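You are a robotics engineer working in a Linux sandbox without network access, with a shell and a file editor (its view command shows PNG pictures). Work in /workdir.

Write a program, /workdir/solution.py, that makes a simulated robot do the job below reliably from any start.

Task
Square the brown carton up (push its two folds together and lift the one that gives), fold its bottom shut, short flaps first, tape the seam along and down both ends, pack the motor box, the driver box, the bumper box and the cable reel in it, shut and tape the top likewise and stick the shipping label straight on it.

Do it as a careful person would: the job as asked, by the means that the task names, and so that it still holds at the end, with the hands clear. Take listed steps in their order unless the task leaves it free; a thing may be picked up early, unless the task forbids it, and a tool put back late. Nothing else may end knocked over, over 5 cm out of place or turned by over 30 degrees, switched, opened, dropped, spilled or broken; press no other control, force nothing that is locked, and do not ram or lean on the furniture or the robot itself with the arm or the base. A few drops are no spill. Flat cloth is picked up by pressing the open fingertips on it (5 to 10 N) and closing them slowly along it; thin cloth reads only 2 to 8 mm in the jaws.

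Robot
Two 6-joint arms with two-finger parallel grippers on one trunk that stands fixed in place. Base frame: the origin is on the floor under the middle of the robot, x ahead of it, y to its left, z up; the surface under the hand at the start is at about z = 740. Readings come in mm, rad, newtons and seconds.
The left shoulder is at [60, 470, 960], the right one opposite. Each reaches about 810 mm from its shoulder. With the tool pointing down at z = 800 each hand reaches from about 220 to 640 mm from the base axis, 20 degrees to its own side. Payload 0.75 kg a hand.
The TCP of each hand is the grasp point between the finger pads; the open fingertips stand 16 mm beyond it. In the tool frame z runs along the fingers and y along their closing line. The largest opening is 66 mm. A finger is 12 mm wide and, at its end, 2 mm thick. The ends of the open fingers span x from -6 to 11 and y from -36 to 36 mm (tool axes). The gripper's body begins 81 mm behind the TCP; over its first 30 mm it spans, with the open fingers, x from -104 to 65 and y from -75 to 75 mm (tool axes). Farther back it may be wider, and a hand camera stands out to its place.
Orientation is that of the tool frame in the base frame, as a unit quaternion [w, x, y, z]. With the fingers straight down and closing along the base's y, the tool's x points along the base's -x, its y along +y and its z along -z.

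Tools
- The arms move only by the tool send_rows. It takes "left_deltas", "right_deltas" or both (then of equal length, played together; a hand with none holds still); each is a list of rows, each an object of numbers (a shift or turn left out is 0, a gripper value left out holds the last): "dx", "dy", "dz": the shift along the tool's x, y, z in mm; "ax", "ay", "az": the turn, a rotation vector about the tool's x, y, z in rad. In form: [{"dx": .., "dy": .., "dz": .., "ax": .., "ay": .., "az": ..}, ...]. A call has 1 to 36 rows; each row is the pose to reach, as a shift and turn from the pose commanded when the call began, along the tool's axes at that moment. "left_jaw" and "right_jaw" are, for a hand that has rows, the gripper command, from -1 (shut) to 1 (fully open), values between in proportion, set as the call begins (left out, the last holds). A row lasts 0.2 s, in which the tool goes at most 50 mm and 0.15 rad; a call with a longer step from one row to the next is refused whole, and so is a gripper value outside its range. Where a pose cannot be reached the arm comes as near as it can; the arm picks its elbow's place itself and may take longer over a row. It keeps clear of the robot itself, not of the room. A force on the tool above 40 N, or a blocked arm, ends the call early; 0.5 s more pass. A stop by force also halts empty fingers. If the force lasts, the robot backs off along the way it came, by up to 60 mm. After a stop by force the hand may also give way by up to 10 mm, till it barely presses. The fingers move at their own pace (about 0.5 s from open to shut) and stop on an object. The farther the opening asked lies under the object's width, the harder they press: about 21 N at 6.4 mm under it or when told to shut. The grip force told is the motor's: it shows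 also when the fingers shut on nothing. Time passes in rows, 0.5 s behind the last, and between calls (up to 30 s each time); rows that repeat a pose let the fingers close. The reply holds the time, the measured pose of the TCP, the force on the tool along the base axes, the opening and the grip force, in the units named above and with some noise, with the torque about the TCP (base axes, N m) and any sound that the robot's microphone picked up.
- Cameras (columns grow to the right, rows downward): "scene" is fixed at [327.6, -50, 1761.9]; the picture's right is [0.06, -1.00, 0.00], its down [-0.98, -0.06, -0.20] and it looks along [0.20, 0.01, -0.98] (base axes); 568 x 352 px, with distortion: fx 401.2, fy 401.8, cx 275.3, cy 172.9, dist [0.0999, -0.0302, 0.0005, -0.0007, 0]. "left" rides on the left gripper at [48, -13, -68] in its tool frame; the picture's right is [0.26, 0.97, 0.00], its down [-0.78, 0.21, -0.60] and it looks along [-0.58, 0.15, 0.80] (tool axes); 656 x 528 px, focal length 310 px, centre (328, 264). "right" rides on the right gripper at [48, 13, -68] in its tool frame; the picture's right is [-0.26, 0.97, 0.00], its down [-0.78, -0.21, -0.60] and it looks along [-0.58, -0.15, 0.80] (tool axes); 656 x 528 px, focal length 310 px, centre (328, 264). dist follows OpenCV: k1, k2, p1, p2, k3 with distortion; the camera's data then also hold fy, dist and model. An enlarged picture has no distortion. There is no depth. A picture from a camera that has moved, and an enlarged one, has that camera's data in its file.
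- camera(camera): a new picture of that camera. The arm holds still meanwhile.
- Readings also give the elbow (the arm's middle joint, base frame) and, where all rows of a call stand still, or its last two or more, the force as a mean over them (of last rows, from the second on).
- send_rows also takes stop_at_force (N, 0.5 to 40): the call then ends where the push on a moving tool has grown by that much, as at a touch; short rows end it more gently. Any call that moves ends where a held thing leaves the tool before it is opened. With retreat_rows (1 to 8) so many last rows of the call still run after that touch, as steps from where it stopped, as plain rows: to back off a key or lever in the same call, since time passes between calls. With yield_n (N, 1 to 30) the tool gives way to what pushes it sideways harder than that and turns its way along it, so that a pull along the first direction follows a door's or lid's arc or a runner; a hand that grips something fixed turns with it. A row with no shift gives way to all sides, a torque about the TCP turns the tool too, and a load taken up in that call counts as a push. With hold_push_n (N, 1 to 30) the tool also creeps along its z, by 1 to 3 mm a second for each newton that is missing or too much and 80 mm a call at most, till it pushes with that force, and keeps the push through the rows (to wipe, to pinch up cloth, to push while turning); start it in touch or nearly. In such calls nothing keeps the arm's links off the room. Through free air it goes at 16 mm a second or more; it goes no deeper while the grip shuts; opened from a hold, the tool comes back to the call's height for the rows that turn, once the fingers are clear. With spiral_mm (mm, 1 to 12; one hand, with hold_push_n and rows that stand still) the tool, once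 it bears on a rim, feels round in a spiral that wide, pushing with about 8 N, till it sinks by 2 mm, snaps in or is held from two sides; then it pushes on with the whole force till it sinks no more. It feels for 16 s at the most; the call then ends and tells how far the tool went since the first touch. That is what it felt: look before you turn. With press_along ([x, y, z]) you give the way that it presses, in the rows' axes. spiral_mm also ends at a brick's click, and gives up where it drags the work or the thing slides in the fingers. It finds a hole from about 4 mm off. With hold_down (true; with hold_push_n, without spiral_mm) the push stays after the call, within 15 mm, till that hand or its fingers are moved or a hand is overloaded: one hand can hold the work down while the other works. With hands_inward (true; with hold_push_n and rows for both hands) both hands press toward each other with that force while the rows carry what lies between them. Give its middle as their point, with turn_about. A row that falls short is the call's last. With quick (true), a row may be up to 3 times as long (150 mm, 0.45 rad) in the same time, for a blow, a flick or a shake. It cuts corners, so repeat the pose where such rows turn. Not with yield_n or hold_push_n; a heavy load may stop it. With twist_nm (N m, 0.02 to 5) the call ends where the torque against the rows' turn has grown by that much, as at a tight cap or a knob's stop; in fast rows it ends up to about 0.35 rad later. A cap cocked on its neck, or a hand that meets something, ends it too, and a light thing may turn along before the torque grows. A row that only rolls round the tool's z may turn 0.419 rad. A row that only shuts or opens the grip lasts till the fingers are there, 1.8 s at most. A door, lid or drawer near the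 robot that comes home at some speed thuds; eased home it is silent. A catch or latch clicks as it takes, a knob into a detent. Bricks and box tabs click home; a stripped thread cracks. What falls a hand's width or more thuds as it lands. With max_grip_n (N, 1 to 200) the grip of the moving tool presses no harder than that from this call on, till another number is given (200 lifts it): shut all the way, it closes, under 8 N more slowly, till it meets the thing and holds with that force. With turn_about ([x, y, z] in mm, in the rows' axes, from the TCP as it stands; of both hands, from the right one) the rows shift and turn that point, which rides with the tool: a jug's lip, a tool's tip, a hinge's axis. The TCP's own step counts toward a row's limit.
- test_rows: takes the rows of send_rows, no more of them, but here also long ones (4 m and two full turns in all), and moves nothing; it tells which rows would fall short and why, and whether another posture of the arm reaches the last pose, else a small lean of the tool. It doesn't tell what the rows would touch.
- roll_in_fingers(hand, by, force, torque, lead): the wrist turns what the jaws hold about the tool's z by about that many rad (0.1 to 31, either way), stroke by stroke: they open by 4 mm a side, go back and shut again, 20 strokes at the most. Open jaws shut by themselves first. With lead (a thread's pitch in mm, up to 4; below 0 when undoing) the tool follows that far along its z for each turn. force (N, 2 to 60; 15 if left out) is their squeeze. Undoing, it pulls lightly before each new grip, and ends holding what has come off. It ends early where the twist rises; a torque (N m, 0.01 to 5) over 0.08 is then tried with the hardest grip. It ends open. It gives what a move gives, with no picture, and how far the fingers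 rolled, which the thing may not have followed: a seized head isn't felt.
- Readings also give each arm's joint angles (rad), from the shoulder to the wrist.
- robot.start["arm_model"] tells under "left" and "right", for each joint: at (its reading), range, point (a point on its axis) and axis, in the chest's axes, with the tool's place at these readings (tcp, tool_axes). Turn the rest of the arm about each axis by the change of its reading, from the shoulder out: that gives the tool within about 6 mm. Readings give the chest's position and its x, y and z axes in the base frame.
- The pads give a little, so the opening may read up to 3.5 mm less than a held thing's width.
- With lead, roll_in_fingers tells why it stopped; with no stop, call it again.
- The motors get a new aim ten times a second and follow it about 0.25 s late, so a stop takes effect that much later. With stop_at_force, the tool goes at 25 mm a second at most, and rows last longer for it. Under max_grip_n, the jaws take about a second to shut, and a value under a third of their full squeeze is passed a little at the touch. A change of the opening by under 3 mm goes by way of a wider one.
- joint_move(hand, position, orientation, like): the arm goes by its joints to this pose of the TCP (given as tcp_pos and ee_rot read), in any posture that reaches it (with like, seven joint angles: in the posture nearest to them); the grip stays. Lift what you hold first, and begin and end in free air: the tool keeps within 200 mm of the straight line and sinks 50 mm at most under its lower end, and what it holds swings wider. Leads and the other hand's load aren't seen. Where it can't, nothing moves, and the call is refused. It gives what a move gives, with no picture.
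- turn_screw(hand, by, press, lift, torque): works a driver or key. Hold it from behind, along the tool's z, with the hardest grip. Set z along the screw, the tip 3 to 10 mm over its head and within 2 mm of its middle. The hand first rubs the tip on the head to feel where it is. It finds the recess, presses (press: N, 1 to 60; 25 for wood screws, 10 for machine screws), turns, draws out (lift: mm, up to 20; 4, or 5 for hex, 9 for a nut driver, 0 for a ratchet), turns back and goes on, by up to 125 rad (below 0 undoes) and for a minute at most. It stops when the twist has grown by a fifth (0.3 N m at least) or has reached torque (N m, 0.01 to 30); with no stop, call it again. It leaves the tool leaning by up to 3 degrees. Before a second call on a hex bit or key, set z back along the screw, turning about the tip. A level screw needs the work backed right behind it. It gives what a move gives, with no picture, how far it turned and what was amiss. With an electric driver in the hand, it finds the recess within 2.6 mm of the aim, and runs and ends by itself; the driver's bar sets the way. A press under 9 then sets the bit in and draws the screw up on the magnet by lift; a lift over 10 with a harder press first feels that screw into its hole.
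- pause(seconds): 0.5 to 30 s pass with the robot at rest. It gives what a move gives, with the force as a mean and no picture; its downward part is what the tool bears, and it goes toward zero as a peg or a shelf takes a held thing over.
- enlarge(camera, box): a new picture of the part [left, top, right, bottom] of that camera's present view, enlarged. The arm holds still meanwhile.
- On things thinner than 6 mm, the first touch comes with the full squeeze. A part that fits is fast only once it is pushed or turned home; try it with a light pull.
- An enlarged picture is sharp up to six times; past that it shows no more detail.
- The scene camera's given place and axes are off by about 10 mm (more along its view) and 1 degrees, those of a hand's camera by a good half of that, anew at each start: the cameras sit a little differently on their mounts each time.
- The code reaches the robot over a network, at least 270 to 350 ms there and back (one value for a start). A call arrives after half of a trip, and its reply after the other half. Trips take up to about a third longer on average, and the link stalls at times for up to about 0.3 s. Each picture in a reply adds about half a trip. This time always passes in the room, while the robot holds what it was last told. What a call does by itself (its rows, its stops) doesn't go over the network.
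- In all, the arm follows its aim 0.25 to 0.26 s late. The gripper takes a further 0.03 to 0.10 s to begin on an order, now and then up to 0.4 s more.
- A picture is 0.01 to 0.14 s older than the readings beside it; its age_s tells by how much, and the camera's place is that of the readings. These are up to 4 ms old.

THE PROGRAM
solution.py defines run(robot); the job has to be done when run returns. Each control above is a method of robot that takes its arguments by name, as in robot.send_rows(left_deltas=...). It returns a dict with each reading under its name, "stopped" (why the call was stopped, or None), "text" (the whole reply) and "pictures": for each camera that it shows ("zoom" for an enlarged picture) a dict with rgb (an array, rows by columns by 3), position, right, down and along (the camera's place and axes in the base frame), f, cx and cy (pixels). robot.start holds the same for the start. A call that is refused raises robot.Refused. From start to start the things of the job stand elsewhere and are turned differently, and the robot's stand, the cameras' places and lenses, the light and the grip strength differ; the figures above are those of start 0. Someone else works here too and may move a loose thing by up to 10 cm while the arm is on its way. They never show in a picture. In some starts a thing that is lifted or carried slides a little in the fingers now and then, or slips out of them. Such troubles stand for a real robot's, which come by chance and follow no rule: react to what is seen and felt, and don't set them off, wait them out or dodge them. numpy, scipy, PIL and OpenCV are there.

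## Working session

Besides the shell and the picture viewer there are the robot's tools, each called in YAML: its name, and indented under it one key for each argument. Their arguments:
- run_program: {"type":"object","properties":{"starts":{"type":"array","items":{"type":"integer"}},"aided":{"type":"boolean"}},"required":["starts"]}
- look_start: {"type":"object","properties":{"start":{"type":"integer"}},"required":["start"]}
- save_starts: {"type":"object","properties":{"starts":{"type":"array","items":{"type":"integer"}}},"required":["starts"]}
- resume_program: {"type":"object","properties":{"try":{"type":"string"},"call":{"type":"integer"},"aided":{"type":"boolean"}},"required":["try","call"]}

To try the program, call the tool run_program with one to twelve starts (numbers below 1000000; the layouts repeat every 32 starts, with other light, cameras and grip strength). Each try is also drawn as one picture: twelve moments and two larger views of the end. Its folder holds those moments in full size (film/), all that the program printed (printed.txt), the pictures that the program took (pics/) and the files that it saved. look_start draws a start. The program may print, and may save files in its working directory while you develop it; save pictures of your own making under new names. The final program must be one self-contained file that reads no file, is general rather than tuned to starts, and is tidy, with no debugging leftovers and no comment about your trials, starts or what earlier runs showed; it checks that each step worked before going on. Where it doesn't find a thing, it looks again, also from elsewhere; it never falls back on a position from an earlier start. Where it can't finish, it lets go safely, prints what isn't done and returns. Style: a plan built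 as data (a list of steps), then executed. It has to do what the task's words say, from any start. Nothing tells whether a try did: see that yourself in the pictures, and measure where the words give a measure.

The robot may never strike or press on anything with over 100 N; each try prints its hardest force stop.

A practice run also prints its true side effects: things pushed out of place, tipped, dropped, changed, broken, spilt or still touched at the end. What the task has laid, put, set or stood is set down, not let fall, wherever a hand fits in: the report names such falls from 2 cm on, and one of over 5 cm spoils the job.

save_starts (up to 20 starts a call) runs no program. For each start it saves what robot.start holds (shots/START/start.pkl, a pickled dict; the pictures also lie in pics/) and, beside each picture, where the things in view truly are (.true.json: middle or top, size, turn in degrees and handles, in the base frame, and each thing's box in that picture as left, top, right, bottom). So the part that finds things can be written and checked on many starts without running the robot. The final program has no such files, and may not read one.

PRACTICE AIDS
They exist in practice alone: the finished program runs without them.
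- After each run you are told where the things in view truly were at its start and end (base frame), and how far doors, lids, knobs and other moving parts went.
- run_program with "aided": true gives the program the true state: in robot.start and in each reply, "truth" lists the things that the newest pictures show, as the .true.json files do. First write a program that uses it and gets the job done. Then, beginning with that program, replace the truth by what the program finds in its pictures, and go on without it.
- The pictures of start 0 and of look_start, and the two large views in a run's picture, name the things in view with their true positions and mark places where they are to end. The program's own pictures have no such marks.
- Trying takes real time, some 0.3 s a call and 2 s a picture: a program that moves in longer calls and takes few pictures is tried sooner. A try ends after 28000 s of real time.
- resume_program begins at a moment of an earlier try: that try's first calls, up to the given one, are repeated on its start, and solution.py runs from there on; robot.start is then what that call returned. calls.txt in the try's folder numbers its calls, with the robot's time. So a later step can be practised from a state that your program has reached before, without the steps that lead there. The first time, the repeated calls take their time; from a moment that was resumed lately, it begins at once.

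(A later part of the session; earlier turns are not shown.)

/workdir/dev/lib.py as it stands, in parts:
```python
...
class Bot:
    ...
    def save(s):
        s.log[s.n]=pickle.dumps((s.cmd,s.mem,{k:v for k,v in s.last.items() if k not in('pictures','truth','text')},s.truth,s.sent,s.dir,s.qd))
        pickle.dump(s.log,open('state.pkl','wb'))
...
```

View /workdir/v/b.png

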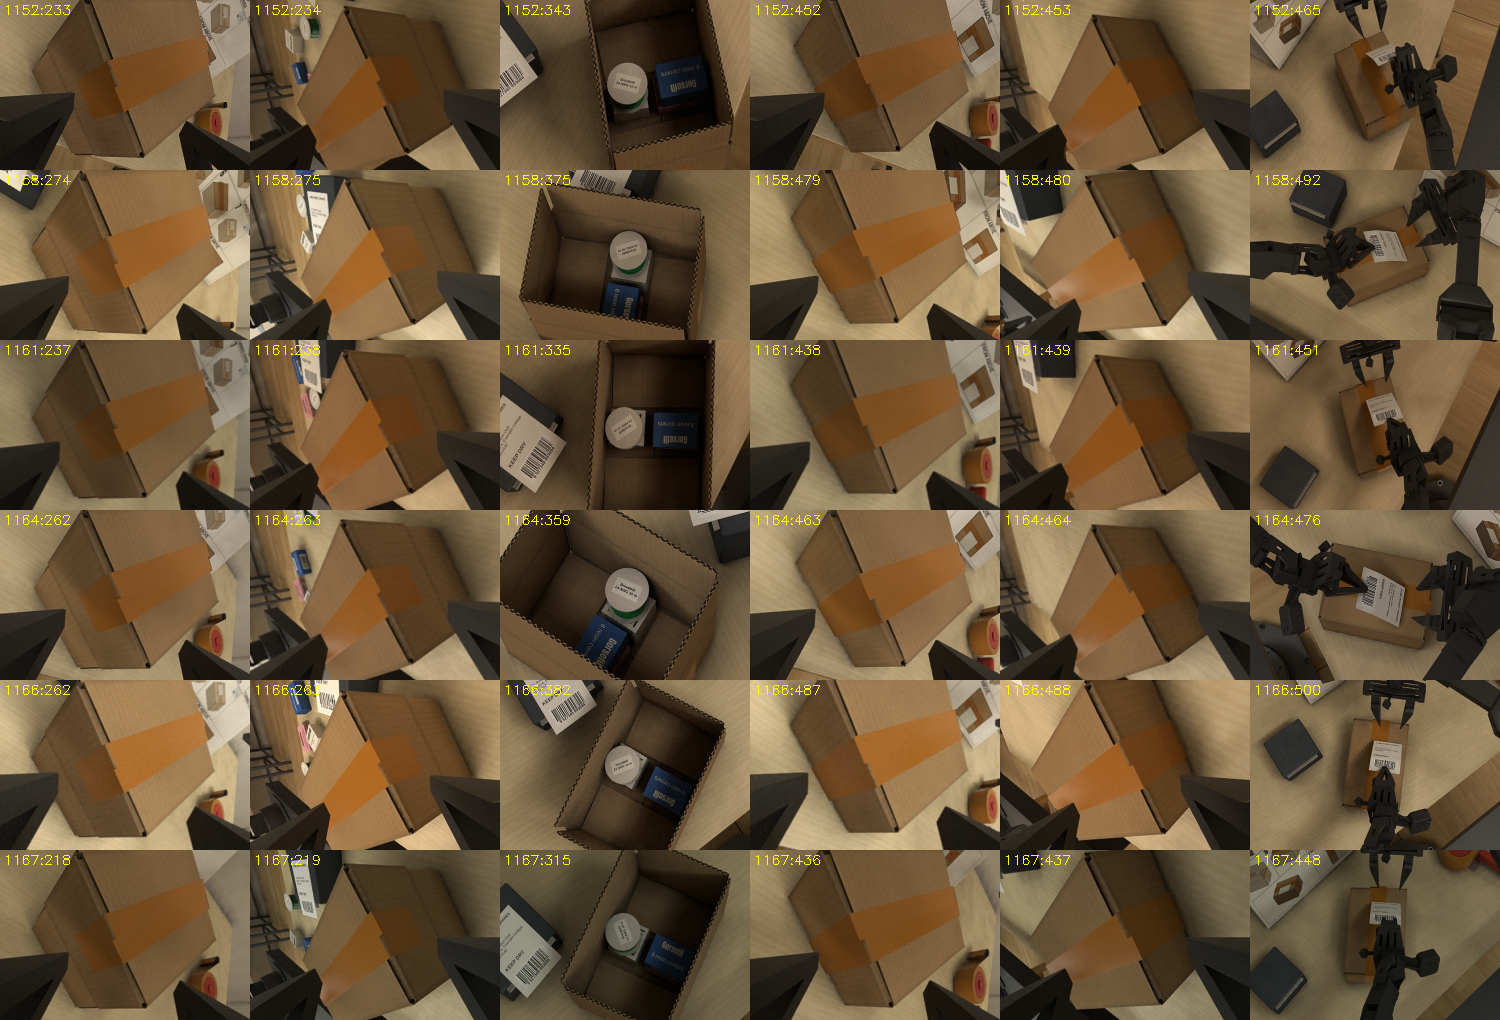

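View /workdir/v/c.png

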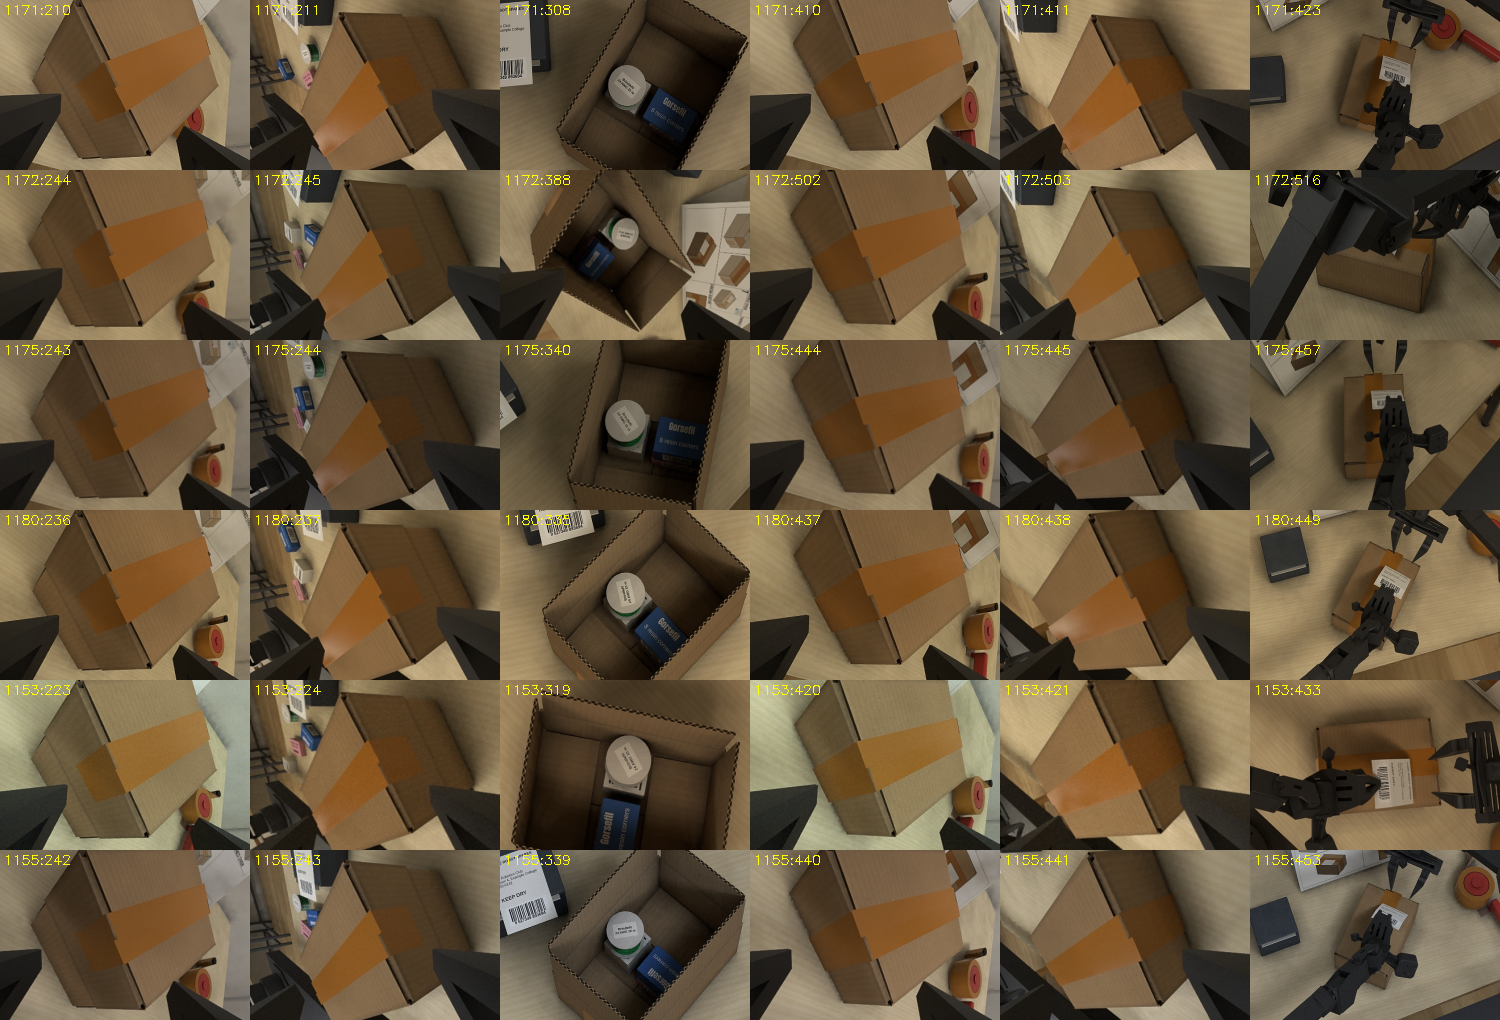

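```bash
cd /workdir && python3 - <<'E'
import glob,cv2,numpy as np
from PIL import Image
ims=[]
for d in sorted(glob.glob('runs/09[56]_start*')):
    f=sorted(glob.glob(d+'/film/11_*.png'))[-1]
    im=np.array(Image.open(f).convert('RGB')); h,w=im.shape[:2]
    im=cv2.resize(im,(375,234),interpolation=cv2.INTER_AREA)
    cv2.putText(im,d[-4:],(3,14),0,.5,(255,255,0),1); ims.append(im)
Image.fromarray(np.vstack([np.hstack(ims[i:i+4]) for i in range(0,24,4)])).save('v/d.png')
E
cmp solution.py <(cat src/[a-y]_*.py) && echo unchanged; wc solution.py; grep -nE "open\(|imread|imwrite|\.save\(|np\.load|pickle|truth|\bos\.|sleep|TODO|debug" solution.py | head; grep -nE "^(import|from) " solution.py; grep -n "print(" solution.py; grep -niE "trial|earlier run|start [0-9]+|layout" solution.py; tail -75 solution.py
```

```text
unchanged
  2034  12686 101397 solution.py
6:import itertools
7:import re
8:from collections import Counter, namedtuple
9:from copy import copy
10:from functools import lru_cache, partial
12:import cv2
13:import numpy as np
14:from scipy.spatial.transform import Rotation
2019:        print(f'Could not {name}: {trouble}')
2031:            print('Not done: ' + '; '.join(name for name, *_ in PLAN[number:]))
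2033:    print('Done.')
653:    def shifts(trial):
654:        change(trial @ axes)
1466:    others, shoulder, trial = bench.solids(good), bench.arms['left'].shoulder, copy(good)
1478:            place = trial.place = flat_pose(*point, heading(point - shoulder) + turn)
1480:                    and (hand == 'right' or handy(bench, trial, kept_free, 10))):
    bench.find(bench.carton)
    spot = label_spot(bench.carton)
    bench.find(bench.label, [(spot, bench.label.form)])
    expect(near(bench.label.place, spot, 40, 8), 'the label is not straight on the carton')


# ---------------------------------------------------------------- the plan

BOTTOM, TOP = NEAR, FAR = -1, 1
PLAN = [('find everything', survey),
        ('clear the way', clear_the_way),
        ('draw the flat carton into reach', drag_flat),
        ('square the carton up', square_up),
        ('stand it bottom up', stand_up),
        ('fold one short bottom flap', fold_short_flap, BOTTOM, FAR),
        ('fold the other short bottom flap', fold_short_flap, BOTTOM, NEAR),
        ('fold the long bottom flaps', fold_long_flaps, BOTTOM),
        ('tape the bottom', tape, BOTTOM),
        ('leave the tape gun in its place', tidy_gun),
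        ('turn the carton over', shift, 'pack', TOP),
        ('pack the motor box', pack, 'motor box', 40),
        ('pack the driver box', pack, 'driver box', -33),
        ('pack the bumper box', pack, 'bumper box', -34),
        ('pack the cable reel', pack, 'cable reel', 40),
        ('fold one short top flap', fold_short_flap, TOP, FAR),
        ('fold the other short top flap', fold_short_flap, TOP, NEAR),
        ('fold the long top flaps', fold_long_flaps, TOP),
        ('tape the top', tape, TOP),
        ('take the label', take_label),
        ('stick the label on', stick_label),
        ('take the hands away and look the carton over', look_over),
        ('leave the tape gun in its place again', tidy_gun)]
ATTEMPTS = 7


def withdraw(bench):
    """Take both hands off the work, and put what they hold back where it came from."""
    rig = bench.rig
    for hand, arm in bench.arms.items():
        arm.contact = np.zeros(3)
        if rig.lost(hand):
            arm.thing.place, arm.thing.astray = arm.goal @ inv(arm.grip), True
            arm.hold(None)
        if arm.thing is None:
            rig.jaws(**{hand: rig.width(hand) + 25}, max_grip_n=200)
    rig.move(**{hand: raised(backed(arm.goal, 20), 25) for hand, arm in bench.arms.items()}, speed=60, harmless=SHORT)
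    for hand, arm in bench.arms.items():
        if arm.thing is bench.gun:
            put_gun_back(bench)
        elif arm.thing in bench.goods.values():
            set_down(bench, hand, bench.homes[arm.thing.name])
        bench.park(hand)


def attempt(bench, name, step, *arguments):
    try:
        step(bench, *arguments)
        return True
    except (Trouble, bench.rig.robot.Refused, ValueError) as trouble:  # the last: a picture showed too little to work with
        print(f'Could not {name}: {trouble}')
        return False


def run(robot):
    bench = Bench(Rig(robot))
    for number, step in enumerate(PLAN):
        for _ in range(ATTEMPTS):
            if attempt(bench, *step):
                break
            attempt(bench, 'withdraw', withdraw) or attempt(bench, 'withdraw', withdraw)
        else:
            print('Not done: ' + '; '.join(name for name, *_ in PLAN[number:]))
            return
    print('Done.')
```

View /workdir/v/d.png

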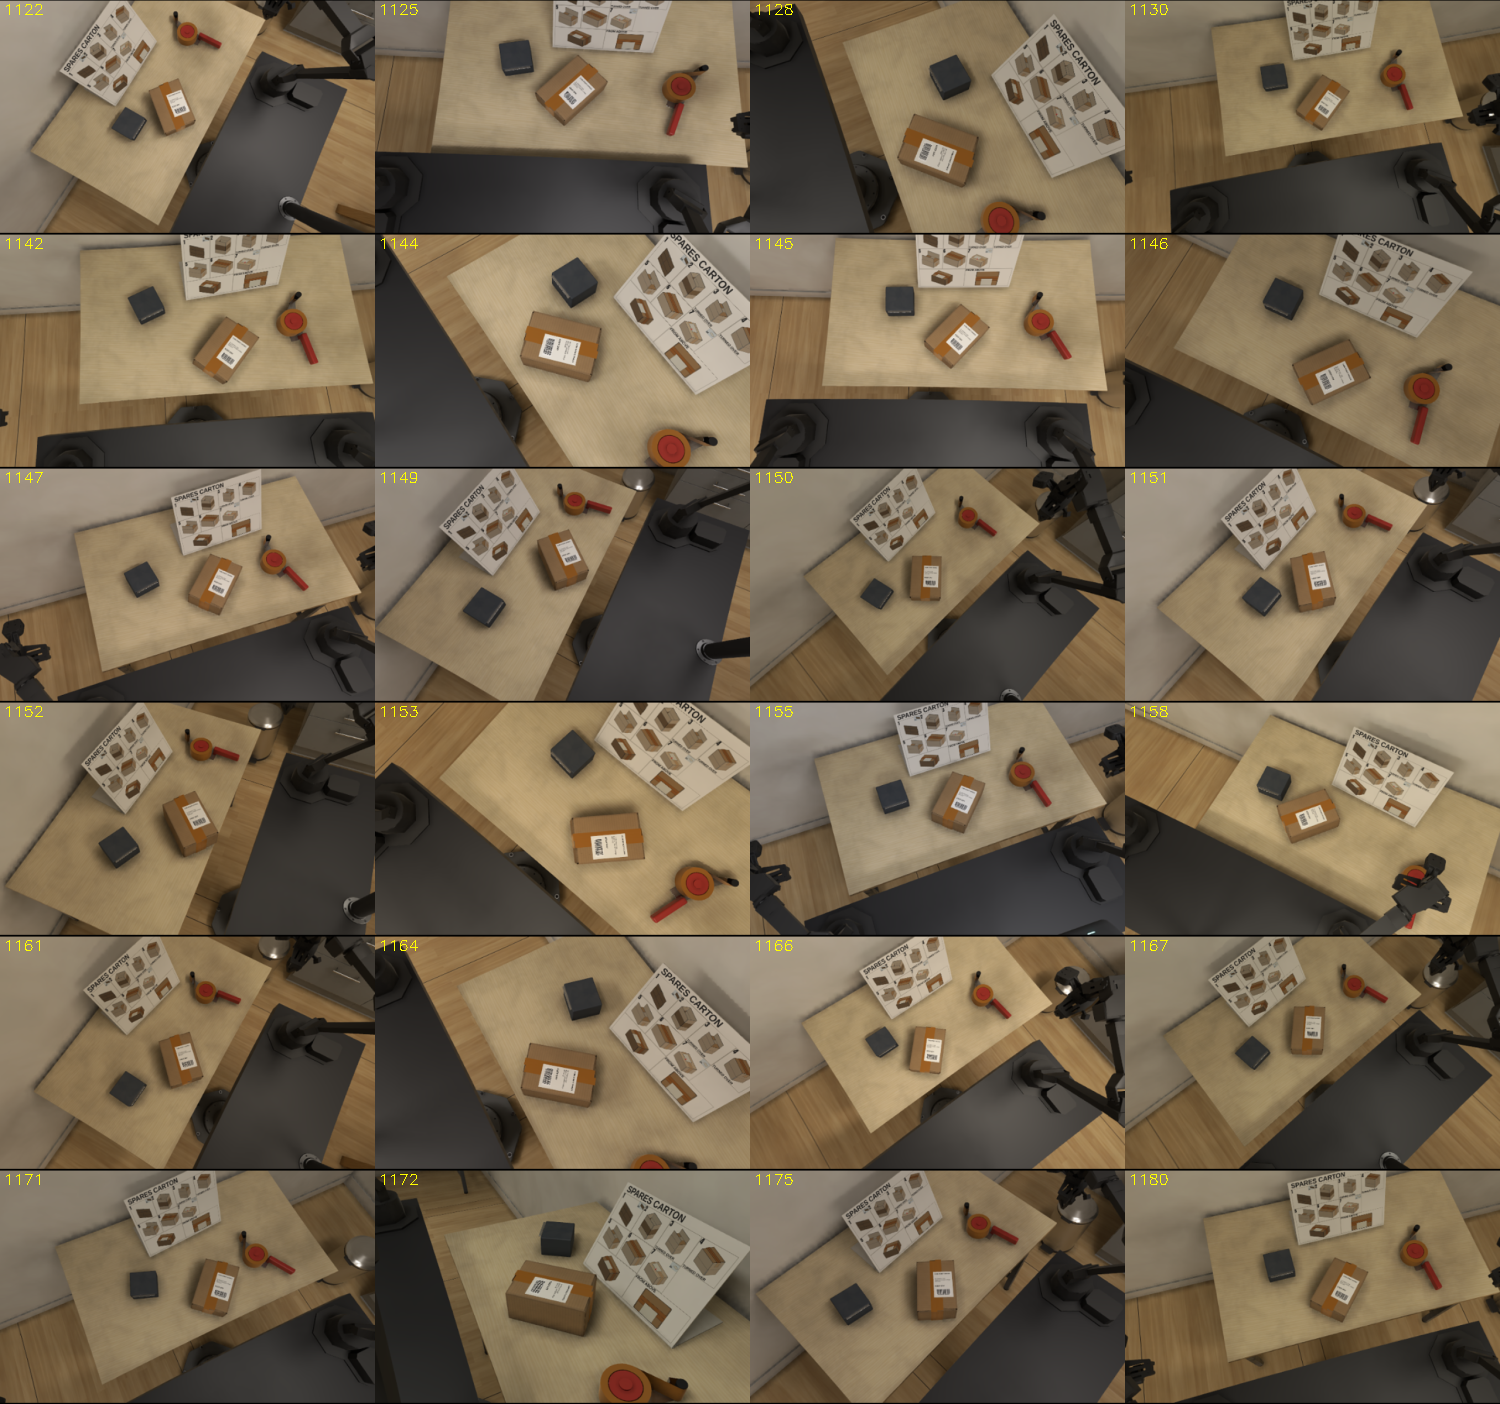

